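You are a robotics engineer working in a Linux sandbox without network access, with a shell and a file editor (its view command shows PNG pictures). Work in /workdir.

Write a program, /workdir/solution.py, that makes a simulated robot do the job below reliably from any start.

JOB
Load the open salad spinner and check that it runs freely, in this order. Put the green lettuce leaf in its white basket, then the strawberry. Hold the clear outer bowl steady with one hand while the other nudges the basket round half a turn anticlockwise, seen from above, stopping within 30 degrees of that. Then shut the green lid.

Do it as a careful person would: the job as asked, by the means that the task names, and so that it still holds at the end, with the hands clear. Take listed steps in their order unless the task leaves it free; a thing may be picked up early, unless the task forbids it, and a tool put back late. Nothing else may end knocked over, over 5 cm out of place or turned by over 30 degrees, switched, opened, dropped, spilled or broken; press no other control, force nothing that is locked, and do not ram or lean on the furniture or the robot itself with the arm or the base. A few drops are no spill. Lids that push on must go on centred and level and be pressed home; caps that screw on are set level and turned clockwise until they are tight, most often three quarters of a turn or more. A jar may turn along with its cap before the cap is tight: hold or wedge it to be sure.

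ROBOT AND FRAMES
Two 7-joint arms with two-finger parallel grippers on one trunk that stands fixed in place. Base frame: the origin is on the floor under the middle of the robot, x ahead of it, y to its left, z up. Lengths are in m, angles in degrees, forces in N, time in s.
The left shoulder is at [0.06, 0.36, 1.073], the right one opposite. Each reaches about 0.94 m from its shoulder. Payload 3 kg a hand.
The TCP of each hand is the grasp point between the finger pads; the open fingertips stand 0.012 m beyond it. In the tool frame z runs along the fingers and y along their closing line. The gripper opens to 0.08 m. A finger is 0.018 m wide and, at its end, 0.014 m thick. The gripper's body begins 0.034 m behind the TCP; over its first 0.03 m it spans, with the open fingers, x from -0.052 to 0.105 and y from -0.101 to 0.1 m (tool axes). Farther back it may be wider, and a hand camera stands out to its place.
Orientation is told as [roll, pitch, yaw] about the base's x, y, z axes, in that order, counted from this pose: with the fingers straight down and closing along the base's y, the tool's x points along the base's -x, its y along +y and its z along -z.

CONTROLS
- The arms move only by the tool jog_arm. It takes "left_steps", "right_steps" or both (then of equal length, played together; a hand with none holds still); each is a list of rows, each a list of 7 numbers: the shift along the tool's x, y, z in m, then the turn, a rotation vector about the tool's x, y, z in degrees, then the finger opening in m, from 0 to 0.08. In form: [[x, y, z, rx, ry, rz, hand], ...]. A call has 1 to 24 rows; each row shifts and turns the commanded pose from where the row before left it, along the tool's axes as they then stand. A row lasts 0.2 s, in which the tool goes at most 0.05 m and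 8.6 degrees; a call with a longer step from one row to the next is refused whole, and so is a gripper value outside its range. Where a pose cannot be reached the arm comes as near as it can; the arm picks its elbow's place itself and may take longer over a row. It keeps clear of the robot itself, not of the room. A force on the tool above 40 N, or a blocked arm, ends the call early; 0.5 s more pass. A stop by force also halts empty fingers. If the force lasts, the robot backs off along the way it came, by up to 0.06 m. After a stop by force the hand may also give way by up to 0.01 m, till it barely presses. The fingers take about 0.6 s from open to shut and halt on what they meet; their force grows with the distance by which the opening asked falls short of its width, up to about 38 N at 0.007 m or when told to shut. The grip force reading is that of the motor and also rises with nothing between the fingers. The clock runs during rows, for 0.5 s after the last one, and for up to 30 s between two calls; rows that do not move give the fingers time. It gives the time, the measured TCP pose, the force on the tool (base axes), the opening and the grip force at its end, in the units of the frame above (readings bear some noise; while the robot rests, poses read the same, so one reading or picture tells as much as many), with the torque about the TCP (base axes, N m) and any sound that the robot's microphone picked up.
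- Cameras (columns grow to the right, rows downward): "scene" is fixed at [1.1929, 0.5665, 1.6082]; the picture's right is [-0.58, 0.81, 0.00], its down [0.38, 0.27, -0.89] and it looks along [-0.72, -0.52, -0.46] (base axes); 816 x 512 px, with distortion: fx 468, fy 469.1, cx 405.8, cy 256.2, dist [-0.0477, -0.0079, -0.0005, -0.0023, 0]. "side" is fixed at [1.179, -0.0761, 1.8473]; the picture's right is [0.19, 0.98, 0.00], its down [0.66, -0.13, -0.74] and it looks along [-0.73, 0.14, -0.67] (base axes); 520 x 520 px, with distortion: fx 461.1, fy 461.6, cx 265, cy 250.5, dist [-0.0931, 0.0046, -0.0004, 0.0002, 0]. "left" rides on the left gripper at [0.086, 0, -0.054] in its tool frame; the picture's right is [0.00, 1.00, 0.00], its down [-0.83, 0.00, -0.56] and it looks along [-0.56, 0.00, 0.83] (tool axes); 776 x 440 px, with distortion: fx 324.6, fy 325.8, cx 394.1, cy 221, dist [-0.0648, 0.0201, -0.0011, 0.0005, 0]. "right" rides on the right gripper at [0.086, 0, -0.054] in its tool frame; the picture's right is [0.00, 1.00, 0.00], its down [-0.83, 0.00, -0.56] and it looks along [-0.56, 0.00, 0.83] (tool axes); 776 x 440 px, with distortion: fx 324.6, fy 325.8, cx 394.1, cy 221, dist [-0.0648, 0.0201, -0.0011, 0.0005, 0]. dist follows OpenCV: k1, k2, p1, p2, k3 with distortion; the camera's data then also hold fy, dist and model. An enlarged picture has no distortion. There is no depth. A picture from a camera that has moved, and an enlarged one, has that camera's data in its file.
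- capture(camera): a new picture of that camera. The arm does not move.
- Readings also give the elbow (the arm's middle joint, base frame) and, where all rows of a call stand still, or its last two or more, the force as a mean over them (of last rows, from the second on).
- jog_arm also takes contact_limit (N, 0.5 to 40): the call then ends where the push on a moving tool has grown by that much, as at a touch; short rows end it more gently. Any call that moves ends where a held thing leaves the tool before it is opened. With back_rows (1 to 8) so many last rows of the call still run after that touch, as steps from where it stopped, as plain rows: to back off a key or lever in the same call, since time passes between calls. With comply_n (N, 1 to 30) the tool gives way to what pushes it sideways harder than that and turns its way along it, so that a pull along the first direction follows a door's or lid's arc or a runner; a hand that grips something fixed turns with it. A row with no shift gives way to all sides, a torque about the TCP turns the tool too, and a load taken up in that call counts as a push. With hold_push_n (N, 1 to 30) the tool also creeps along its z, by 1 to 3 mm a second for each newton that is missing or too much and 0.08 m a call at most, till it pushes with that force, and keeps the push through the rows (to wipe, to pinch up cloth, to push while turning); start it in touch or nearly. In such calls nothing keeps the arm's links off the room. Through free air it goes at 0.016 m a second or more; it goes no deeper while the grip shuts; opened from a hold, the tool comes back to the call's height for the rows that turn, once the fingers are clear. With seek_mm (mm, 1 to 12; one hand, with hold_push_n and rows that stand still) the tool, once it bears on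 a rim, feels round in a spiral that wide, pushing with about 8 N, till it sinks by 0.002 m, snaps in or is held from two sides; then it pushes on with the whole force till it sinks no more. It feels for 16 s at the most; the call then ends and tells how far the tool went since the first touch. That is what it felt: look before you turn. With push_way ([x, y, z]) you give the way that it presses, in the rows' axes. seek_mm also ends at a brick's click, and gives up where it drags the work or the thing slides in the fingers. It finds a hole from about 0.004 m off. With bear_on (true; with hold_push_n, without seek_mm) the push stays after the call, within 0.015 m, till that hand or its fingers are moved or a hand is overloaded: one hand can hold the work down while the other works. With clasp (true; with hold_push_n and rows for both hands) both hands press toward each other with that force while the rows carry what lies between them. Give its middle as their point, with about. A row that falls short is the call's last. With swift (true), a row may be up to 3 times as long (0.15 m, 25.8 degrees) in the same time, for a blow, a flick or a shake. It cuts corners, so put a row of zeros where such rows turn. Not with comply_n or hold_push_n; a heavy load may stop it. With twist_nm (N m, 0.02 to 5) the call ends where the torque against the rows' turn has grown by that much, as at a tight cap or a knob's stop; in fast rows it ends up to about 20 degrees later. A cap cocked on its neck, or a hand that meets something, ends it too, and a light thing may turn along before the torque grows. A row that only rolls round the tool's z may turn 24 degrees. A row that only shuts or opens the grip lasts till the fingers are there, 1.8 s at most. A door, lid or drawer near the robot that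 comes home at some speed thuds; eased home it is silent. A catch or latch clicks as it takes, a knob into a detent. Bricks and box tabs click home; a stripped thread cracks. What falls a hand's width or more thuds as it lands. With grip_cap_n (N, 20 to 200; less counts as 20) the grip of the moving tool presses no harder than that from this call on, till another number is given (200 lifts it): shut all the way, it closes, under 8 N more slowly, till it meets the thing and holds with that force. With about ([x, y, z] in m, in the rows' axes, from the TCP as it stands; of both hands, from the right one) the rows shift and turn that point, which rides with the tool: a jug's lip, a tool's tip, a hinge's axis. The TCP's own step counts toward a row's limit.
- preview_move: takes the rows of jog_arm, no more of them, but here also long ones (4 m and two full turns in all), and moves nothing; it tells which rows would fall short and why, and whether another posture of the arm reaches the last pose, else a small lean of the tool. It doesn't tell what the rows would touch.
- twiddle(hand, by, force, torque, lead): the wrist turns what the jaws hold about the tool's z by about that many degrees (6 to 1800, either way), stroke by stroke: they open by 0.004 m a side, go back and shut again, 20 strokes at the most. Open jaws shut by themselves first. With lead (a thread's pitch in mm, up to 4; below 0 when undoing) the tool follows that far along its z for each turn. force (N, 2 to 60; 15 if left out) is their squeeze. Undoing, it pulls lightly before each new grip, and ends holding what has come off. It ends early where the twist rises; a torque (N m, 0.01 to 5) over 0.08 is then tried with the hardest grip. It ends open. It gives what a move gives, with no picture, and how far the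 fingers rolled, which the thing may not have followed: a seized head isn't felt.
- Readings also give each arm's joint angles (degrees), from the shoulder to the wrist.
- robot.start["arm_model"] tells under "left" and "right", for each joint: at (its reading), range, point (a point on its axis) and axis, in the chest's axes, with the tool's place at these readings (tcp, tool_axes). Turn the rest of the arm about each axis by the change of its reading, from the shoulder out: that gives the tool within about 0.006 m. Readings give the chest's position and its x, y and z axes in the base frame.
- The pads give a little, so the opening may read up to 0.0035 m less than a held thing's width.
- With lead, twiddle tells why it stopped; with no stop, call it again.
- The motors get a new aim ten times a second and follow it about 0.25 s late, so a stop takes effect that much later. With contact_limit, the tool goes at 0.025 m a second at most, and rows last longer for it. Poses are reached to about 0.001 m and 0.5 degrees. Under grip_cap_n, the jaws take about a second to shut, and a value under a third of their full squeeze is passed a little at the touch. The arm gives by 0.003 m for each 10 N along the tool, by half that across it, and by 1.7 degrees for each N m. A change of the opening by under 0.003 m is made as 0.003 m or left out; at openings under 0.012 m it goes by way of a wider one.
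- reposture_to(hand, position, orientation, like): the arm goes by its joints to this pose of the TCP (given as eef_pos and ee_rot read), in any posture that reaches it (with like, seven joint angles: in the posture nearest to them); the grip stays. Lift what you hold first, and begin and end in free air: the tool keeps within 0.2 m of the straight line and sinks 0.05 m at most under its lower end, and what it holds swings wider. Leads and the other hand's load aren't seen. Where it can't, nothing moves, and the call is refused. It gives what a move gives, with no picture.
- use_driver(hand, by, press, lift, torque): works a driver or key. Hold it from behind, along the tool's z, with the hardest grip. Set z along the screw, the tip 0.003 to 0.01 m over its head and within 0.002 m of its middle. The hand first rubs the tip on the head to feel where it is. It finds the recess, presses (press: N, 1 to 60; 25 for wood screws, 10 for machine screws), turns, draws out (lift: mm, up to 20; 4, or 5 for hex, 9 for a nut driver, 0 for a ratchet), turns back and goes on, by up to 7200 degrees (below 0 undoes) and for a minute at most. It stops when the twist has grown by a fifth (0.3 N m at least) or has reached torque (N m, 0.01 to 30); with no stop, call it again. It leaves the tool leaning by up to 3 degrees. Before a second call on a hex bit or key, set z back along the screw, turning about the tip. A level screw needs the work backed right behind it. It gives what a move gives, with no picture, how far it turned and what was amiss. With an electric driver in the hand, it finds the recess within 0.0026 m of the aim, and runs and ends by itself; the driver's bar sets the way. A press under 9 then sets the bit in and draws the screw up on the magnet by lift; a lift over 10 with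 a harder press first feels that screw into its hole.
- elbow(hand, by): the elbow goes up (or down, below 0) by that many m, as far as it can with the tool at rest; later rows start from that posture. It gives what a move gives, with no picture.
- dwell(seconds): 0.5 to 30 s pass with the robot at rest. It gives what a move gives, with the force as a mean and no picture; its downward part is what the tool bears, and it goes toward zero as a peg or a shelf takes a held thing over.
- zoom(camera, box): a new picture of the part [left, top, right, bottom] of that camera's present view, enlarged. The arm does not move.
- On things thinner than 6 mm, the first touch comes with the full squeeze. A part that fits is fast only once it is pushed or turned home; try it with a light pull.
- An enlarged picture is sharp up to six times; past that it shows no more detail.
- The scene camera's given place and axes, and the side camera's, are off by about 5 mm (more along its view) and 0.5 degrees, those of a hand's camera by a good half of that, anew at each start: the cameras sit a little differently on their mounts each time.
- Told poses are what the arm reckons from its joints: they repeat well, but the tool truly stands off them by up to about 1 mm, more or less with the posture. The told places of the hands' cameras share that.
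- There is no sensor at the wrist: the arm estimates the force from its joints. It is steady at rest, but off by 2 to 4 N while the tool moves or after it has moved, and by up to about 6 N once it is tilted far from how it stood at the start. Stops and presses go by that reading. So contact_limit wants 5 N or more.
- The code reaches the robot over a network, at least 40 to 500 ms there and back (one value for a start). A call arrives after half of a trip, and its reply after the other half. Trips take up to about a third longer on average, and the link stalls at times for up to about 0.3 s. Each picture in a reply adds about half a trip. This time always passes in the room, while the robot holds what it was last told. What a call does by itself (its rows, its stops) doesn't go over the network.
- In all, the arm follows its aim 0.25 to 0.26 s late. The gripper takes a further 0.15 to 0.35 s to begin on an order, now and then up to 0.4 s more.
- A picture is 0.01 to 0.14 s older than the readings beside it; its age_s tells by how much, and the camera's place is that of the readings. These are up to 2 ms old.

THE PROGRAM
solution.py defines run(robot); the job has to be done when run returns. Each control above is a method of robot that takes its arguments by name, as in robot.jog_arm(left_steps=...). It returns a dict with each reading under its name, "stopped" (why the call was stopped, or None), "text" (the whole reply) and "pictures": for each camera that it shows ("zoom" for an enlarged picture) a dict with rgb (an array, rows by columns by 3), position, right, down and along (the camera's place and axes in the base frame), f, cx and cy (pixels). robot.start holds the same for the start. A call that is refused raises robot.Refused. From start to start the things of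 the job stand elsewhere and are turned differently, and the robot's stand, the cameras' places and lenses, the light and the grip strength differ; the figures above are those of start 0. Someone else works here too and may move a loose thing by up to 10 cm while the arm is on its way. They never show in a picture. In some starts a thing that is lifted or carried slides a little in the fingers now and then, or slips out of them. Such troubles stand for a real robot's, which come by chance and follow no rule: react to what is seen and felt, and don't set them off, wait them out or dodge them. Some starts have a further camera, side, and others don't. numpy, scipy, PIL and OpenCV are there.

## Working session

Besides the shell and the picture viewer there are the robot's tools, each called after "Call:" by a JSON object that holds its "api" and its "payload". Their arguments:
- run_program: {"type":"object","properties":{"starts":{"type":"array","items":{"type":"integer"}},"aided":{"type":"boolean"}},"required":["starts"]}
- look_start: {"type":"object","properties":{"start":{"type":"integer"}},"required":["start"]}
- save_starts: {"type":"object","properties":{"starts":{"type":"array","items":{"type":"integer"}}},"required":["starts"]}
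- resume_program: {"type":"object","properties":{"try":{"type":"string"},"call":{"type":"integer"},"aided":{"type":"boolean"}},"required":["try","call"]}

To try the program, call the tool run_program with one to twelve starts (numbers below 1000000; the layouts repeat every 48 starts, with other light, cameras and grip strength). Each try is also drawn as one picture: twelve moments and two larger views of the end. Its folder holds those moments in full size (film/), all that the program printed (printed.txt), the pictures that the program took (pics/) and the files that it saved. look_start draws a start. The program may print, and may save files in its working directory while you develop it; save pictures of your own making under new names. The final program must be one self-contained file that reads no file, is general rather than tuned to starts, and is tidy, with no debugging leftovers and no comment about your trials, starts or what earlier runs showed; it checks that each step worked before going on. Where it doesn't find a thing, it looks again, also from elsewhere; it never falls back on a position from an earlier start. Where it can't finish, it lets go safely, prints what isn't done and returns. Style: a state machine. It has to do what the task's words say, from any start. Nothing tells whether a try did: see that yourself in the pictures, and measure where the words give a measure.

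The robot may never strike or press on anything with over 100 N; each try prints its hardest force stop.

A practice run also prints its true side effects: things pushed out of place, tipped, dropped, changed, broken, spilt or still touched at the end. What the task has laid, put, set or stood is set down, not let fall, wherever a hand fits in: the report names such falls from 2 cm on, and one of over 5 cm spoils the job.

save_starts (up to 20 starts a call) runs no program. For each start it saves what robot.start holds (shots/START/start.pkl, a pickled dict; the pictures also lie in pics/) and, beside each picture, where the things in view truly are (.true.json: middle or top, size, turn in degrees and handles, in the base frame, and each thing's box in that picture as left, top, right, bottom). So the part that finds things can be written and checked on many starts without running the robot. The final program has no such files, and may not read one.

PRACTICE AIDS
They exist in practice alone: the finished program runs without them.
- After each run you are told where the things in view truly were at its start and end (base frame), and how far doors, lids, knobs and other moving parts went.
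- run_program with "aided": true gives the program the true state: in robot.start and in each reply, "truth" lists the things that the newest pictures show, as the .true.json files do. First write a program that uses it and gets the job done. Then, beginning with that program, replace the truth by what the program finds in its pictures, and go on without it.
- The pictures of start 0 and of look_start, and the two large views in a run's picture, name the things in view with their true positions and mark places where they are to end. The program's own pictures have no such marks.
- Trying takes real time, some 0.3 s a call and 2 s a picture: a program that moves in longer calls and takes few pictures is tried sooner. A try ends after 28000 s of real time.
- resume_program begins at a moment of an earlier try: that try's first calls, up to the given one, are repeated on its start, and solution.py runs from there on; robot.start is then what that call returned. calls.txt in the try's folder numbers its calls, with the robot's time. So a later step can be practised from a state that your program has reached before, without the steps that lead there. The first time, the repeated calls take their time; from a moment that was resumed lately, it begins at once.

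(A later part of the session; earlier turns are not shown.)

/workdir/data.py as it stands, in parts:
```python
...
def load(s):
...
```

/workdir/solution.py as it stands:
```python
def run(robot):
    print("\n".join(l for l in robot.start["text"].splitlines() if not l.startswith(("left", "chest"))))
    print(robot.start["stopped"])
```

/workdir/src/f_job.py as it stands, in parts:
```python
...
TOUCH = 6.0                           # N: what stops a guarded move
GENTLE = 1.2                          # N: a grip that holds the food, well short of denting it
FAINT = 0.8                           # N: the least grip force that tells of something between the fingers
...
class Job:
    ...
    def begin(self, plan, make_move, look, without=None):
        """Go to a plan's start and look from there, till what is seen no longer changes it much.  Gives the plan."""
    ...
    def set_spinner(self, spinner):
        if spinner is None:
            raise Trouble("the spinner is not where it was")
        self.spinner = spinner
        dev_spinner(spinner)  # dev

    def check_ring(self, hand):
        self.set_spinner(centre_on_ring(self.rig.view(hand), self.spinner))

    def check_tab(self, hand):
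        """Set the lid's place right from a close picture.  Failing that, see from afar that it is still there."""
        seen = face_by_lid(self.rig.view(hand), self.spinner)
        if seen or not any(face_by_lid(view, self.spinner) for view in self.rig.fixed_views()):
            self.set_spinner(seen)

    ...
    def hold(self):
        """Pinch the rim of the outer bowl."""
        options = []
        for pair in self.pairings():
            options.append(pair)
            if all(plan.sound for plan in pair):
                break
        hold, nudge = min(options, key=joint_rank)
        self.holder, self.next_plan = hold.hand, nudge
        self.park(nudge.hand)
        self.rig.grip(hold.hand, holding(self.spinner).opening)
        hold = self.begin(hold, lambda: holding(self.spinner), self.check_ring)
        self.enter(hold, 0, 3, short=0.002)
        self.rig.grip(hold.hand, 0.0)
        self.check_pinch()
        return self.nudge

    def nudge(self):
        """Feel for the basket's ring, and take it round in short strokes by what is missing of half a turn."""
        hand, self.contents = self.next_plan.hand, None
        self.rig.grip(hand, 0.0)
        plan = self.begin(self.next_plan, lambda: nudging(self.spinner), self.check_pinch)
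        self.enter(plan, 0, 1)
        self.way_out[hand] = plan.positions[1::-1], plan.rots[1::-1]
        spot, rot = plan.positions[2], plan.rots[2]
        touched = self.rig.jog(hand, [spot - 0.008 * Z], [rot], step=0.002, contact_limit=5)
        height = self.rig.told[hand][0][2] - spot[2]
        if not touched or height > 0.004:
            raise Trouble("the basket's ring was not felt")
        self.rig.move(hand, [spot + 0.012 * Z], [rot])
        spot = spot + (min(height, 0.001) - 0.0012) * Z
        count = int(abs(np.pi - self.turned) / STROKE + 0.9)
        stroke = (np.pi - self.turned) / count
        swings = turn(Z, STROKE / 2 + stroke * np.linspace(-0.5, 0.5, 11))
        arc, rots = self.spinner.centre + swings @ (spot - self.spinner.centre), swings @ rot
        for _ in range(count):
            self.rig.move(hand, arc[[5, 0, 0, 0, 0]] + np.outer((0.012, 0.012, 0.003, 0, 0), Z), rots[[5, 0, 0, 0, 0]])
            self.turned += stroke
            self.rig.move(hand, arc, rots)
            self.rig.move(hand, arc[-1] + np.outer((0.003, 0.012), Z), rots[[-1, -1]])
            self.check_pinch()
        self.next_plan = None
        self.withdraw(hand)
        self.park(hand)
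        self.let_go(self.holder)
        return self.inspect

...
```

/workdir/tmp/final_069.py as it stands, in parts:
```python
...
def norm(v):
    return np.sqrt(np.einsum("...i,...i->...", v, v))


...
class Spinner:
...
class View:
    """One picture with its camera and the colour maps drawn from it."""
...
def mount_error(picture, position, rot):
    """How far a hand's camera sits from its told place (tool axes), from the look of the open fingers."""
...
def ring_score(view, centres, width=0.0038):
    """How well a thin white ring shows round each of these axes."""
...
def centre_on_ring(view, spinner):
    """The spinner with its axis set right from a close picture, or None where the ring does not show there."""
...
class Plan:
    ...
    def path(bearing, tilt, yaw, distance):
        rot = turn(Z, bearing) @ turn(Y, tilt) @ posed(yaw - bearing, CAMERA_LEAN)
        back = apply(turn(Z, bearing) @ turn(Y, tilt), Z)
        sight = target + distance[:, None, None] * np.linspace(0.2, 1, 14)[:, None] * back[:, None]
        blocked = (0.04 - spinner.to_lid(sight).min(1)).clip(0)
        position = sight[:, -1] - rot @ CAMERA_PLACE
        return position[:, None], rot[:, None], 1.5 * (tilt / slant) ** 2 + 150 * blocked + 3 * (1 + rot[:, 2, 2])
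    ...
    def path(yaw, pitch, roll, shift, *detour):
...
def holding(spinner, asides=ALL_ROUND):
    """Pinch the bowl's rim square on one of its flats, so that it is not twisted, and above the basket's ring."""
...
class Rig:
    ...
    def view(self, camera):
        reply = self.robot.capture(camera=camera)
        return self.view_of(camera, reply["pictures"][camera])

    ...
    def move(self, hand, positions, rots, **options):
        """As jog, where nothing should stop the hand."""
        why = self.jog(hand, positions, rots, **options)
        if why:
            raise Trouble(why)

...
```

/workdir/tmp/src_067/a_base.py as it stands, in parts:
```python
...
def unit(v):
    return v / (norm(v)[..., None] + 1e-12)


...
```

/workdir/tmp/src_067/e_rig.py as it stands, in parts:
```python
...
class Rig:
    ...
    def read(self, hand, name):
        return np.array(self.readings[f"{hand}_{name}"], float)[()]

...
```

Call:
{"api": "resume_program", "payload": {"try": "runs/069_start1066", "call": 137}}

```text
start 1066: the program ran to its end; ended at 258 s after 3 calls; force stops 0; side effects: spinner is still touched; picture: runs/073_start1066/film.png
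truly, at the start (base frame, m): lettuce leaf middle [0.553, -0.31, 0.904], turned 113.0 degrees; salad spinner basket top [0.649, -0.029, 0.916], turned 38.0 degrees; strawberry middle [0.518, 0.229, 0.914], turned 103.0 degrees; salad spinner middle [0.644, -0.023, 0.964], turned 38.0 degrees; salad spinner basket middle [0.649, -0.029, 0.947], turned to -0.0 degrees (shut 0.0, open 360.0); salad spinner lid middle [0.542, 0.107, 1.158], turned to 105.0 degrees (shut 0.0, open 105.0); salad spinner crank middle [0.52, 0.135, 1.103], turned to -0.0 degrees (shut 0.0, open 360.0)
truly, at the end (base frame, m): lettuce leaf middle [0.65, 0.009, 0.92], turned 103.0 degrees; salad spinner basket top [0.648, -0.029, 0.916], turned 38.0 degrees; strawberry middle [0.68, -0.018, 0.93], turned -159.0 degrees; salad spinner middle [0.643, -0.023, 0.964], turned 38.0 degrees; salad spinner basket middle [0.648, -0.029, 0.947], turned to -0.1 degrees (shut 0.0, open 360.0); salad spinner lid middle [0.542, 0.108, 1.158], turned to 105.0 degrees (shut 0.0, open 105.0); salad spinner crank middle [0.52, 0.136, 1.103], turned to 0.0 degrees (shut 0.0, open 360.0); plain brew bottle middle [0.9, -0.195, 1.014], turned -90.0 degrees; plain brew bottle middle [0.9, -0.27, 1.014], turned -90.0 degrees; crown cap middle [0.877, -0.012, 0.908], turned 90.0 degrees; crown cap middle [0.877, 0.034, 0.908], turned 90.0 degrees; crown cap tin middle [0.9, 0.011, 0.91], turned 94.0 degrees; crown cap middle [0.923, -0.012, 0.908], turned 90.0 degrees; plain brew bottle middle [0.985, -0.195, 1.014], turned -90.0 degrees; crown cap middle [0.923, 0.034, 0.908], turned 90.0 degrees; plain brew bottle middle [0.985, -0.27, 1.014], turned -90.0 degrees
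truly, parts that move: salad spinner basket turns from 0 (shut) to 360 (open) degrees: -0 at the start, -0.2 to -0 on the way, -0.2 at the end; salad spinner lid turns from 0 (shut) to 105 (open) degrees: 105 at the start, 105 to 105 on the way, 105 at the end; salad spinner crank turns from 0 (shut) to 360 (open) degrees: -0 at the start, -0 to -0 on the way, 0 at the end; salad spinner basket turns from 0 (shut) to 360 (open) degrees: -0.2 at the start, -0.2 to -0.1 on the way, -0.1 at the end
time_s: 257.6
left_eef_pos: [0.526, -0.0198, 1.028]
left_ee_rot: [-13.1, -28.6, 89.6]
left_wrist_force: [-1.0, -0.1, 1.4]
left_torque: [-0.08, 0.23, -0.03]
left_finger_gap: 0.0029
left_grasp_force: 21.5
left_joint angles: [-6.4, 36.7, 68.2, 98.9, -57.8, 92.8, -199.3]
left_elbow: [0.2811, 0.308, 1.3082]
right_eef_pos: [0.6565, -0.1295, 1.0888]
right_ee_rot: [-3.0, -13.9, 161.0]
right_wrist_force: [1.0, -3.1, 0.1]
right_torque: [0.12, 0.0, 0.12]
right_finger_gap: 0.0
right_grasp_force: 27.5
right_joint angles: [-29.8, 85.7, 114.1, 79.8, -74.3, 115.6, -103.0]
right_elbow: [0.369, -0.4498, 1.1299]
chest position: [-0.0002, -0.0, 1.0728]
chest axes: [[1.0, 0.0001, 0.0], [-0.0001, 1.0, 0.0], [0.0, 0.0, 1.0]]
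```

Call:
{"api": "resume_program", "payload": {"try": "runs/069_start1066", "call": 141}}

```text
start 1066: the program ran to its end; ended at 268 s after 3 calls; force stops 0; side effects: spinner is still touched; picture: runs/074_start1066/film.png
truly, at the start (base frame, m): lettuce leaf middle [0.553, -0.31, 0.904], turned 113.0 degrees; salad spinner basket top [0.649, -0.029, 0.916], turned 38.0 degrees; strawberry middle [0.518, 0.229, 0.914], turned 103.0 degrees; salad spinner middle [0.644, -0.023, 0.964], turned 38.0 degrees; salad spinner basket middle [0.649, -0.029, 0.947], turned to -0.0 degrees (shut 0.0, open 360.0); salad spinner lid middle [0.542, 0.107, 1.158], turned to 105.0 degrees (shut 0.0, open 105.0); salad spinner crank middle [0.52, 0.135, 1.103], turned to -0.0 degrees (shut 0.0, open 360.0)
truly, at the end (base frame, m): lettuce leaf middle [0.65, 0.009, 0.92], turned 103.0 degrees; salad spinner basket top [0.648, -0.029, 0.916], turned 38.0 degrees; strawberry middle [0.68, -0.018, 0.93], turned -159.0 degrees; salad spinner middle [0.643, -0.023, 0.964], turned 38.0 degrees; salad spinner basket middle [0.648, -0.029, 0.947], turned to -0.1 degrees (shut 0.0, open 360.0); salad spinner lid middle [0.542, 0.107, 1.158], turned to 105.0 degrees (shut 0.0, open 105.0); salad spinner crank middle [0.52, 0.136, 1.103], turned to 0.0 degrees (shut 0.0, open 360.0); plain brew bottle middle [0.9, -0.195, 1.014], turned -90.0 degrees; crown cap middle [0.877, -0.012, 0.908], turned 90.0 degrees; plain brew bottle middle [0.9, -0.27, 1.014], turned -90.0 degrees; crown cap middle [0.877, 0.034, 0.908], turned 90.0 degrees; crown cap tin middle [0.9, 0.011, 0.91], turned 94.0 degrees; crown cap middle [0.923, -0.012, 0.908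], turned 90.0 degrees; plain brew bottle middle [0.985, -0.195, 1.014], turned -90.0 degrees; crown cap middle [0.923, 0.034, 0.908], turned 90.0 degrees; tumbler middle [0.87, -0.4, 0.953], turned 90.0 degrees
truly, parts that move: salad spinner basket turns from 0 (shut) to 360 (open) degrees: -0 at the start, -0 to -0 on the way, -0 at the end; salad spinner lid turns from 0 (shut) to 105 (open) degrees: 105 at the start, 105 to 105 on the way, 105 at the end; salad spinner crank turns from 0 (shut) to 360 (open) degrees: -0 at the start, -0 to -0 on the way, 0 at the end; salad spinner basket turns from 0 (shut) to 360 (open) degrees: -0.1 at the start, -0.1 to -0.1 on the way, -0.1 at the end
time_s: 267.0
left_eef_pos: [0.526, -0.0199, 1.028]
left_ee_rot: [-12.9, -28.6, 89.3]
left_wrist_force: [-0.8, -1.0, 0.9]
left_torque: [0.02, 0.13, -0.02]
left_finger_gap: 0.0029
left_grasp_force: 21.4
left_joint angles: [-6.4, 36.7, 68.2, 98.8, -57.8, 92.8, -199.5]
left_elbow: [0.2811, 0.308, 1.3082]
right_eef_pos: [0.6535, -0.1344, 1.0269]
right_ee_rot: [-3.1, -13.4, 161.2]
right_wrist_force: [1.5, -0.4, 3.8]
right_torque: [0.18, 0.03, -0.01]
right_finger_gap: 0.0
right_grasp_force: 27.5
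right_joint angles: [-37.0, 81.1, 101.6, 88.1, -67.2, 102.7, -105.0]
right_elbow: [0.356, -0.4818, 1.1379]
right joints allow a turn about the tool's z of: [240.0, -100.0]
chest position: [-0.0002, 0.0001, 1.0728]
chest axes: [[1.0, 0.0, 0.0], [0.0, 1.0, -0.0001], [0.0, 0.0001, 1.0]]
```

```bash
cd /workdir && cp tmp/final_069.py solution.py && cmp solution.py runs/069_start1066/solution.py && echo restored
```

```text
restored
```

```bash
cd /workdir && cat > solution.py <<'E'
def run(robot):
    print("\n".join(l for l in robot.start["text"].splitlines() if not l.startswith(("left", "chest"))))
    print(robot.start["stopped"])
E
```

```text
(no output)
```

Call:
{"api": "resume_program", "payload": {"try": "runs/069_start1066", "call": 138}}

```text
start 1066: the program ran to its end; ended at 260 s after 0 calls; force stops 0; side effects: spinner is still touched; picture: runs/075_start1066/film.png
truly, at the start (base frame, m): lettuce leaf middle [0.553, -0.31, 0.904], turned 113.0 degrees; salad spinner basket top [0.649, -0.029, 0.916], turned 38.0 degrees; strawberry middle [0.518, 0.229, 0.914], turned 103.0 degrees; salad spinner middle [0.644, -0.023, 0.964], turned 38.0 degrees; salad spinner basket middle [0.649, -0.029, 0.947], turned to -0.0 degrees (shut 0.0, open 360.0); salad spinner lid middle [0.542, 0.107, 1.158], turned to 105.0 degrees (shut 0.0, open 105.0); salad spinner crank middle [0.52, 0.135, 1.103], turned to -0.0 degrees (shut 0.0, open 360.0)
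truly, at the end (base frame, m): lettuce leaf middle [0.65, 0.009, 0.92], turned 103.0 degrees; salad spinner basket top [0.648, -0.029, 0.916], turned 38.0 degrees; strawberry middle [0.68, -0.018, 0.93], turned -159.0 degrees; salad spinner middle [0.643, -0.023, 0.964], turned 38.0 degrees; salad spinner basket middle [0.648, -0.029, 0.947], turned to -0.1 degrees (shut 0.0, open 360.0); salad spinner lid middle [0.542, 0.108, 1.158], turned to 105.0 degrees (shut 0.0, open 105.0); salad spinner crank middle [0.52, 0.136, 1.103], turned to 0.0 degrees (shut 0.0, open 360.0); plain brew bottle middle [0.9, -0.195, 1.014], turned -90.0 degrees; plain brew bottle middle [0.9, -0.27, 1.014], turned -90.0 degrees; crown cap middle [0.877, -0.012, 0.908], turned 90.0 degrees; crown cap middle [0.877, 0.034, 0.908], turned 90.0 degrees; crown cap tin middle [0.9, 0.011, 0.91], turned 94.0 degrees; crown cap middle [0.923, -0.012, 0.908], turned 90.0 degrees; plain brew bottle middle [0.985, -0.195, 1.014], turned -90.0 degrees; crown cap middle [0.923, 0.034, 0.908], turned 90.0 degrees; tumbler middle [0.87, -0.4, 0.953], turned 90.0 degrees
truly, parts that move: salad spinner basket turns from 0 (shut) to 360 (open) degrees: -0 at the start, -0 to -0 on the way, -0 at the end; salad spinner lid turns from 0 (shut) to 105 (open) degrees: 105 at the start, 105 to 105 on the way, 105 at the end; salad spinner crank turns from 0 (shut) to 360 (open) degrees: -0 at the start, -0 to -0 on the way, 0 at the end; salad spinner basket turns from 0 (shut) to 360 (open) degrees: -0.1 at the start, -0.1 to -0.1 on the way, -0.1 at the end
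time_s: 260.3
right_eef_pos: [0.6533, -0.1342, 1.0439]
right_ee_rot: [-3.0, -14.0, 160.9]
right_wrist_force: [1.1, -1.7, 0.8]
right_torque: [-0.09, 0.1, 0.05]
right_finger_gap: 0.0
right_grasp_force: 27.5
right_joint angles: [-35.5, 82.8, 105.1, 86.1, -68.8, 106.5, -104.0]
right_elbow: [0.359, -0.4758, 1.1339]
right joints allow a turn about the tool's z of: [250.0, -100.0]
None
```

Call:
{"api": "resume_program", "payload": {"try": "runs/069_start1066", "call": 139}}

```text
start 1066: the program ran to its end; ended at 263 s after 0 calls; force stops 0; side effects: spinner is still touched; picture: runs/076_start1066/film.png
truly, at the start (base frame, m): lettuce leaf middle [0.553, -0.31, 0.904], turned 113.0 degrees; salad spinner basket top [0.649, -0.029, 0.916], turned 38.0 degrees; strawberry middle [0.518, 0.229, 0.914], turned 103.0 degrees; salad spinner middle [0.644, -0.023, 0.964], turned 38.0 degrees; salad spinner basket middle [0.649, -0.029, 0.947], turned to -0.0 degrees (shut 0.0, open 360.0); salad spinner lid middle [0.542, 0.107, 1.158], turned to 105.0 degrees (shut 0.0, open 105.0); salad spinner crank middle [0.52, 0.135, 1.103], turned to -0.0 degrees (shut 0.0, open 360.0)
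truly, at the end (base frame, m): lettuce leaf middle [0.65, 0.009, 0.92], turned 103.0 degrees; salad spinner basket top [0.648, -0.029, 0.916], turned 38.0 degrees; strawberry middle [0.68, -0.018, 0.93], turned -159.0 degrees; salad spinner middle [0.643, -0.023, 0.964], turned 38.0 degrees; salad spinner basket middle [0.648, -0.029, 0.947], turned to -0.1 degrees (shut 0.0, open 360.0); salad spinner lid middle [0.541, 0.108, 1.158], turned to 105.0 degrees (shut 0.0, open 105.0); salad spinner crank middle [0.519, 0.136, 1.103], turned to 0.0 degrees (shut 0.0, open 360.0); plain brew bottle middle [0.9, -0.195, 1.014], turned -90.0 degrees; crown cap middle [0.877, -0.012, 0.908], turned 90.0 degrees; plain brew bottle middle [0.9, -0.27, 1.014], turned -90.0 degrees; crown cap middle [0.877, 0.034, 0.908], turned 90.0 degrees; crown cap tin middle [0.9, 0.011, 0.91], turned 94.0 degrees; crown cap middle [0.923, -0.012, 0.908], turned 90.0 degrees; crown cap middle [0.923, 0.034, 0.908], turned 90.0 degrees; plain brew bottle middle [0.985, -0.195, 1.014], turned -90.0 degrees; tumbler middle [0.87, -0.4, 0.953], turned 90.0 degrees
truly, parts that move: salad spinner basket turns from 0 (shut) to 360 (open) degrees: -0 at the start, -0 to -0 on the way, -0 at the end; salad spinner lid turns from 0 (shut) to 105 (open) degrees: 105 at the start, 105 to 105 on the way, 105 at the end; salad spinner crank turns from 0 (shut) to 360 (open) degrees: -0 at the start, -0 to -0 on the way, 0 at the end; salad spinner basket turns from 0 (shut) to 360 (open) degrees: -0.1 at the start, -0.1 to -0.1 on the way, -0.1 at the end
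time_s: 263.3
right_eef_pos: [0.6537, -0.1335, 1.0259]
right_ee_rot: [-3.0, -14.0, 160.9]
right_wrist_force: [0.5, -1.2, 0.2]
right_torque: [0.06, -0.06, 0.05]
right_finger_gap: 0.0
right_grasp_force: 27.5
right_joint angles: [-36.8, 80.9, 101.3, 87.7, -66.6, 102.5, -104.8]
right_elbow: [0.356, -0.4808, 1.1389]
right joints allow a turn about the tool's z of: [240.0, -100.0]
stopped in row 12 (right hand): the force on the tool changed by as much as was asked; the commanded pose now lies on the row's line, as far along as the tool got
stopped in row 12 (right hand): the force on the tool changed by as much as was asked; the commanded pose now lies on the row's line, as far along as the tool got
```

Call:
{"api": "resume_program", "payload": {"try": "runs/069_start1066", "call": 140}}

```text
start 1066: the program ran to its end; ended at 264 s after 0 calls; force stops 0; side effects: spinner is still touched; picture: runs/077_start1066/film.png
truly, at the start (base frame, m): lettuce leaf middle [0.553, -0.31, 0.904], turned 113.0 degrees; salad spinner basket top [0.649, -0.029, 0.916], turned 38.0 degrees; strawberry middle [0.518, 0.229, 0.914], turned 103.0 degrees; salad spinner middle [0.644, -0.023, 0.964], turned 38.0 degrees; salad spinner basket middle [0.649, -0.029, 0.947], turned to -0.0 degrees (shut 0.0, open 360.0); salad spinner lid middle [0.542, 0.107, 1.158], turned to 105.0 degrees (shut 0.0, open 105.0); salad spinner crank middle [0.52, 0.135, 1.103], turned to -0.0 degrees (shut 0.0, open 360.0)
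truly, at the end (base frame, m): lettuce leaf middle [0.65, 0.009, 0.92], turned 103.0 degrees; salad spinner basket top [0.648, -0.029, 0.916], turned 38.0 degrees; strawberry middle [0.68, -0.018, 0.93], turned -159.0 degrees; salad spinner middle [0.643, -0.023, 0.964], turned 38.0 degrees; salad spinner basket middle [0.648, -0.029, 0.947], turned to -0.1 degrees (shut 0.0, open 360.0); salad spinner lid middle [0.542, 0.107, 1.158], turned to 105.0 degrees (shut 0.0, open 105.0); salad spinner crank middle [0.52, 0.136, 1.103], turned to 0.0 degrees (shut 0.0, open 360.0); plain brew bottle middle [0.9, -0.195, 1.014], turned -90.0 degrees; plain brew bottle middle [0.9, -0.27, 1.014], turned -90.0 degrees; crown cap middle [0.877, -0.012, 0.908], turned 90.0 degrees; crown cap middle [0.877, 0.034, 0.908], turned 90.0 degrees; crown cap tin middle [0.9, 0.011, 0.91], turned 94.0 degrees; crown cap middle [0.923, -0.012, 0.908], turned 90.0 degrees; plain brew bottle middle [0.985, -0.195, 1.014], turned -90.0 degrees; crown cap middle [0.923, 0.034, 0.908], turned 90.0 degrees; tumbler middle [0.87, -0.4, 0.953], turned 90.0 degrees
truly, parts that move: salad spinner basket turns from 0 (shut) to 360 (open) degrees: -0 at the start, -0 to -0 on the way, -0 at the end; salad spinner lid turns from 0 (shut) to 105 (open) degrees: 105 at the start, 105 to 105 on the way, 105 at the end; salad spinner crank turns from 0 (shut) to 360 (open) degrees: -0 at the start, -0 to -0 on the way, 0 at the end; salad spinner basket turns from 0 (shut) to 360 (open) degrees: -0.1 at the start, -0.1 to -0.1 on the way, -0.1 at the end
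time_s: 264.1
right_eef_pos: [0.6537, -0.1361, 1.0411]
right_ee_rot: [-3.2, -13.3, 160.9]
right_wrist_force: [0.6, -1.0, -1.0]
right_torque: [0.03, -0.07, -0.01]
right_finger_gap: 0.0
right_grasp_force: 27.5
right_joint angles: [-37.0, 79.6, 102.0, 87.4, -66.0, 103.1, -104.9]
right_elbow: [0.354, -0.4808, 1.1469]
right joints allow a turn about the tool's z of: [240.0, -100.0]
None
```

```bash
cd /workdir && cp tmp/final_069.py solution.py && cmp solution.py runs/069_start1066/solution.py && echo restored
```

```text
restored
```

```bash
cd /workdir && ls shots | sort -n | tr '\n' ' '; echo; ls shots/10 shots/10/pics 2>/dev/null; python - <<'E'
import glob,json
f=glob.glob('shots/10/**/*scene.true.json',recursive=True)
print(f); print(open(f[0]).read()[:900])
print(open('runs/069_start1066/pics/157_left.json').read())
E
```

```text
0 1 2 3 4 5 6 7 8 9 10 11 12 13 14 15 16 17 18 19 20 21 22 23 24 25 26 27 28 29 30 31 32 33 34 35 36 37 38 39 40 41 42 43 44 45 46 47 493 510 
shots/10:
pics
start.pkl

shots/10/pics:
000_left.json
000_left.png
000_left.true.json
000_right.json
000_right.png
000_right.true.json
000_scene.json
000_scene.png
000_scene.true.json
000_side.json
000_side.png
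000_side.true.json
['shots/10/pics/000_scene.true.json']
{"time_s": 0.0, "things": [{"name": "lettuce leaf", "centre": [0.553, -0.31, 0.904], "size": [0.044, 0.09, 0.009], "yaw": 113.0, "tilt": 0, "foot_top_z": [0.9, 0.909], "box": [312, 369, 335, 389]}, {"name": "salad spinner basket", "top": [0.649, -0.029, 0.916], "size": [0.12, 0.12], "yaw": 38.0}, {"name": "strawberry", "centre": [0.518, 0.229, 0.914], "size": [0.03, 0.034, 0.029], "yaw": 103.0, "tilt": 0, "foot_top_z": [0.9, 0.929], "box": [546, 446, 567, 468]}, {"name": "salad spinner", "centre": [0.644, -0.023, 0.964], "size": [0.25, 0.265, 0.128], "yaw": 38.0, "tilt": 0, "foot_top_z": [0.9, 1.028], "box": [311, 353, 468, 480]}, {"name": "salad spinner basket", "centre": [0.649, -0.029, 0.947], "moves": "turns", "axis": [0.0, 0.0, 1.0], "pivot": [0.649, -0.029, 0.92], "now": -0.0, "shut_open": [0.0, 360.0], "box": [320, 359, 448, 469]}, {"name": "salad spinner lid", "centre": [0.542, 0
{"position": [0.5004, -0.1497, 1.0927], "right": [-0.9723, 0.1113, -0.2056], "down": [-0.1315, 0.4667, 0.8746], "along": [0.1933, 0.8773, -0.4392], "f": 324.6, "cx": 394.1, "cy": 221.0, "fy": 325.8, "dist": [-0.0648, 0.0201, -0.0011, 0.0005, 0], "model": "radial", "age_s": 0.038}
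```

```bash
cd /workdir && cat > tmp/ringtest.py <<'E'
import os
os.environ['OMP_NUM_THREADS']='1'; os.environ['OPENBLAS_NUM_THREADS']='1'
import sys, json, glob, pickle, numpy as np
from PIL import Image
from multiprocessing import Pool
import importlib.util
sp=importlib.util.spec_from_file_location('S','tmp/final_069.py'); S=importlib.util.module_from_spec(sp); sys.modules['S']=S; sp.loader.exec_module(S)
def P(f):
    p=json.load(open(f[:-3]+'json')); p['rgb']=np.array(Image.open(f).convert('RGB')); return p
R0=np.array([[0,1,0],[-0.83,0,-0.56],[-0.56,0,0.83]]); R0=R0/np.linalg.norm(R0,axis=1,keepdims=True)
def truth(n):
    for f in glob.glob(f'shots/{n%48}/pics/*.true.json'):
        for t in json.load(open(f))['things']:
            if 'pivot' in t and t['name']=='salad spinner basket': return np.r_[t['pivot'][:2],0]
def tool(p):
    rot=np.array([p['right'],p['down'],p['along']]).T@R0
    return np.array(p['position'])-rot@np.array([0.086,0,-0.054]),rot
def one(d):
    n=int(d.split('start')[1]); c=truth(n)
    fs=sorted(glob.glob(d+'/pics/*.png'))
    num=lambda f:int(os.path.basename(f)[:3])
    hand=lambda f:os.path.basename(f)[4:-4]
    mounts={}
    for h in S.HANDS:
        p=P(d+f'/pics/000_{h}.png'); mounts[h]=S.mount_error(p,*tool(p))
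    for i,f in enumerate(fs):
        if hand(f) not in S.HANDS or i<8: continue
        p=json.load(open(f[:-3]+'json')); pos,rot=tool(p)
        r=np.linalg.norm((pos-c)[:2])
        q=json.load(open(fs[i-1][:-3]+'json'))
        if 0.115<r<0.165 and 1.065<pos[2]<1.11 and hand(fs[i-1]) in S.HANDS and q['along'][2]<-0.9 and q['position'][2]>1.17:
            out=[]; sp_=S.Spinner(c,0.0)
            for g in (fs[i-1],f):
                p=P(g); v=S.View(p,tool(p)[1]@mounts[hand(g)])
                s=S.centre_on_ring(v,sp_)
                if s is None: out.append([np.nan]*3); continue
                sp_=s; out.append([*(1000*(s.centre-c)[:2]),S.ring_score(v,s.centre[None])[0]])
            return n,os.path.basename(f),np.array(out)
if __name__=='__main__':
    ds=[d for r in ('052','053','064','065','067','068','069') for d in sorted(glob.glob(f'runs/{r}_start*'))]
    R=[r for r in Pool(os.cpu_count()).map(one,ds) if r]
    np.set_printoptions(precision=2,suppress=True,linewidth=150)
    A=np.array([r[2] for r in R]); e=np.linalg.norm(A[:,:,:2],axis=2)
    print(len(R),'of',len(ds))
    for k,name in enumerate(('from above','from holder')): print(name,np.nanpercentile(e[:,k],[50,75,90,95,100]))
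    for r,x in zip(R,e):
        if not x.max()<2.8: print(r[0],r[1],r[2].ravel(),x)
E
time python tmp/ringtest.py
```

```text
83 of 84
from above [1.18 1.74 2.2  2.52 3.5 ]
from holder [2.5  3.8  5.25 6.11 9.51]
37 110_left.png [-1.74 -1.34  0.46  1.26 -3.24  0.39] [2.2  3.48]
38 113_left.png [ 0.95  0.16  0.5   2.07 -4.84  0.33] [0.97 5.26]
40 183_right.png [-1.34  0.    0.58  1.66 -2.62  0.4 ] [1.34 3.1 ]
43 129_left.png [ 0.54 -1.74  0.54  1.92 -2.96  0.34] [1.83 3.53]
44 149_right.png [ 0.29 -1.76  0.43  2.74 -0.93  0.35] [1.78 2.89]
487 182_left.png [ 0.    0.12  0.68 -3.12 -2.09  0.43] [0.12 3.76]
499 157_left.png [ 0.   -0.29  0.46  2.71 -1.79  0.34] [0.29 3.25]
508 143_right.png [ 1.38  0.5   0.5  -1.74 -2.46  0.52] [1.47 3.01]
1000 144_right.png [-1.21  0.54  0.43  4.91 -1.91  0.38] [1.33 5.27]
1003 143_left.png [-1.   -0.12  0.43 -1.31 -8.55  0.28] [1.   8.65]
1004 163_right.png [-0.67  0.16  0.58  3.45  1.83  0.32] [0.69 3.9 ]
1006 153_right.png [-1.62 -2.5   0.56  1.   -1.26  0.32] [2.98 1.6 ]
1010 149_right.png [ 0.29 -0.83  0.53 -3.26  2.83  0.35] [0.88 4.32]
1016 123_left.png [-0.83 -0.16  0.65 -0.71 -5.17  0.43] [0.85 5.22]
1019 135_right.png [ 1.12 -2.84  0.57  2.74 -0.79  0.38] [3.05 2.85]
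1024 126_left.png [-0.12 -0.29  0.33  2.62 -7.53  0.32] [0.31 7.97]
1026 186_right.png [ 1.12  1.    0.46 -2.38  4.12  0.31] [1.5  4.76]
1027 141_left.png [-0.71 -1.21  0.51 -0.55 -5.59  0.32] [1.41 5.62]
1029 199_right.png [-1.05 -0.93  0.55  3.33  0.57  0.28] [1.4  3.38]
1035 121_left.png [-1.5   0.    0.42  4.66 -3.79  0.35] [1.5  6.01]
1038 181_left.png [-1.88 -0.16  0.55 -6.12 -0.16  0.49] [1.89 6.12]
1039 143_left.png [ 1.12 -1.62  0.4   3.86 -2.13  0.31] [1.97 4.41]
1040 121_left.png [-0.96 -0.29  0.68 -0.79 -4.79  0.38] [1.   4.85]
1042 136_left.png [-0.16 -0.71  0.54  3.   -3.87  0.39] [0.73 4.9 ]
1043 153_right.png [ 0.83 -0.38  0.34  3.29 -0.93  0.39] [0.92 3.42]
1044 135_left.png [ 0.04 -1.    0.37  3.04 -3.33  0.35] [1.   4.51]
1045 122_left.png [-0.38 -1.38  0.37  3.41 -8.88  0.33] [1.43 9.51]
1046 171_left.png [ 0.67  0.83  0.7  -2.88  1.38  0.48] [1.07 3.19]
1047 150_right.png [ 0.   -3.5   0.43 -2.71 -0.91  0.43] [3.5  2.86]
1051 141_left.png [-0.57 -1.21  0.43  3.1  -2.33  0.43] [1.34 3.88]
1060 152_left.png [ 1.62 -0.55  0.54  3.29 -6.67  0.36] [1.71 7.44]
1066 157_left.png [ 0.38  0.5   0.67 -1.28 -3.87  0.36] [0.63 4.08]
1069 162_left.png [-1.21  1.38  0.57 -3.71  0.97  0.4 ] [1.84 3.84]
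1077 197_left.png [-0.55 -0.67  0.58 -0.67 -3.    0.37] [0.87 3.07]
1083 117_left.png [ 0.29  0.95  0.52  1.12 -3.67  0.36] [0.99 3.84]
1095 185_right.png [-0.29  0.44  0.46 -3.   -1.06  0.46] [0.52 3.18]
real	0m29.926s
user	0m50.460s
sys	0m4.872s
```

```bash
cd /workdir && python - <<'E'
s=open('tmp/ringtest.py').read()
s=s.replace("return n,os.path.basename(f),np.array(out)","return n,os.path.basename(f),np.array(out),S.unit((pos-c)[:2]),S.unit((c-v.position)[:2]),S.unit(v.axes[2][:2])")
s=s[:s.index("    for r,x in zip(R,e)")]+'''
    def rms(x): return f'rms {np.sqrt(np.nanmean(x**2)):.2f} mean {np.nanmean(x):.2f} max {np.nanmax(np.abs(x)):.2f}'
    for j,name in ((3,'radial at pinch'),(4,'towards centre'),(5,'optical axis')):
        u=np.array([r[j] for r in R]); w=u[:,::-1]*(1,-1)
        for k,src in enumerate(('above','holder')):
            print(name,src,'| along',rms((A[:,k,:2]*u).sum(1)),'| across',rms((A[:,k,:2]*w).sum(1)))
'''
open('tmp/ringtest2.py','w').write(s)
E
python tmp/ringtest2.py; grep -n "check_ring" -r src
```

```text
83 of 84
from above [1.18 1.74 2.2  2.52 3.5 ]
from holder [2.5  3.8  5.25 6.11 9.51]
radial at pinch above | along rms 1.14 mean 0.07 max 3.49 | across rms 0.93 mean 0.16 max 2.38
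radial at pinch holder | along rms 2.35 mean -0.53 max 8.13 | across rms 2.47 mean 0.20 max 6.00
towards centre above | along rms 1.15 mean -0.14 max 3.14 | across rms 0.92 mean -0.04 max 2.33
towards centre holder | along rms 2.79 mean 1.34 max 9.42 | across rms 1.96 mean 0.37 max 4.16
optical axis above | along rms 1.00 mean -0.18 max 2.69 | across rms 1.08 mean 0.13 max 3.19
optical axis holder | along rms 2.72 mean 1.82 max 7.84 | across rms 2.05 mean 0.97 max 6.90
src/f_job.py:205:    def check_ring(self, hand):
src/f_job.py:339:        plan = self.begin(plan, lambda: self.placing(self.load), self.check_ring)
src/f_job.py:396:        hold = self.begin(hold, lambda: holding(self.spinner), self.check_ring)
```

```bash
cd /workdir && python - <<'E'
p='src/f_job.py'; s=open(p).read()
def sub(old,new):
    global s
    assert s.count(old)==1,(old,s.count(old)); s=s.replace(old,new)
sub('''        self.set_spinner(centre_on_ring(self.rig.view(hand), self.spinner))

''','''        self.set_spinner(centre_on_ring(self.rig.view(hand), self.spinner))

    def check_bowl(self, hand):
        """See that the spinner is still there.  A view from beside its rim places it less well than one from above."""
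        self.set_spinner(centre_on_ring(self.rig.view(hand), self.spinner) and self.spinner)

''')
sub('''        """Pinch the rim of the outer bowl."""
        options = []
''','''        """Pinch the rim of the outer bowl."""
        options, self.contents = [], None
''')
sub("hold = self.begin(hold, lambda: holding(self.spinner), self.check_ring)","hold = self.begin(hold, lambda: holding(self.spinner), self.check_bowl)")
sub("        hand, self.contents = self.next_plan.hand, None\n","        hand = self.next_plan.hand\n")
sub("            self.rig.move(hand, arc, rots)\n","            self.rig.move(hand, arc, rots, contact_limit=DRAG)\n")
sub('''GENTLE = 1.2 ''','''DRAG = 12.0                           # N: what stops a nudge that has caught on something
GENTLE = 1.2 ''')
open(p,'w').write(s)
E
python build.py final && diff tmp/final_069.py solution.py; cp solution.py tmp/final_078.py; awk 'length>120' solution.py | wc -l; grep -n "self.contents" solution.py; sed -n '/^class Contents/,/^# ----/p' solution.py
```

```text
1546 lines
1060a1061
> DRAG = 12.0                           # N: what stops a nudge that has caught on something
1256a1258,1261
>     def check_bowl(self, hand):
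>         """See that the spinner is still there.  A view from beside its rim places it less well than one from above."""
>         self.set_spinner(centre_on_ring(self.rig.view(hand), self.spinner) and self.spinner)
> 
1432c1437
<         options = []
---
>         options, self.contents = [], None
1441c1446
<         hold = self.begin(hold, lambda: holding(self.spinner), self.check_ring)
---
>         hold = self.begin(hold, lambda: holding(self.spinner), self.check_bowl)
1449c1454
<         hand, self.contents = self.next_plan.hand, None
---
>         hand = self.next_plan.hand
1468c1473
<             self.rig.move(hand, arc, rots)
---
>             self.rig.move(hand, arc, rots, contact_limit=DRAG)
0
1088:        self.contents = self.contents_at_first = None
1323:        if not self.contents:
1352:        taken = [self.contents.length_of(food) for food in self.loaded if self.contents.holds(food)]
1403:        self.contents = Contents(view, self.spinner)
1404:        self.loaded = [food for food in (LEAF, BERRY) if food in self.loaded or self.contents.holds(food)]
1406:            self.contents_at_first = self.contents_at_first or self.contents
1407:            self.turned = self.contents.turned_since(self.contents_at_first, self.turned)
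1437:        options, self.contents = [], None
class Contents:
    """What a picture from above shows in the basket, mapped by radius and bearing."""
    RADII, BEARINGS = np.arange(0.001, 0.088, 0.002), rad(np.arange(360.0))
    SPOTS = RADII[:, None, None] * heading(BEARINGS)
    AREAS = RADII[:, None] * 0.002 * rad(1)

    def __init__(self, view, spinner):
        self.centre, self.maps = spinner.centre, {}
        for food, mask in ((LEAF, view.leafy & ~hidden_by_lid(view, spinner)), (BERRY, view.red)):
            pixels = view.project(spinner.centre + self.SPOTS + (FLOOR_Z + food.height / 2) * Z)
            share = view.sample(mask.astype(np.float32), pixels) * view.shows(pixels)
            self.maps[food] = share * self.AREAS / (np.pi / 4 * food.length * food.width)

    def holds(self, food):
        return self.maps[food].sum() > 0.25

    def length_of(self, food):
        """The two ends of the food's middle line."""
        spots, weights = self.SPOTS.reshape(-1, 3), self.maps[food].ravel()
        spread, axes = np.linalg.eigh(np.cov(spots.T, aweights=weights))
        return self.centre + np.average(spots, 0, weights) + np.outer((-1.5, 1.5), np.sqrt(spread[2]) * axes[:, 2])

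    def turned_since(self, before, expected):
        """The angle near the expected one by which the contents have gone round, anticlockwise."""
        match = 0.1 * np.cos(self.BEARINGS - expected)
        for food, worth in ((LEAF, 1.0), (BERRY, 0.5)):
            now, then = (np.fft.rfft(np.sqrt(contents.maps[food])) for contents in (self, before))
            match = match + worth * np.fft.irfft(now * then.conj()).sum(0)
        return expected + wrap(self.BEARINGS[np.argmax(match)] - expected)


# ---------------------------------------------------------------- the arms and what is round them
```

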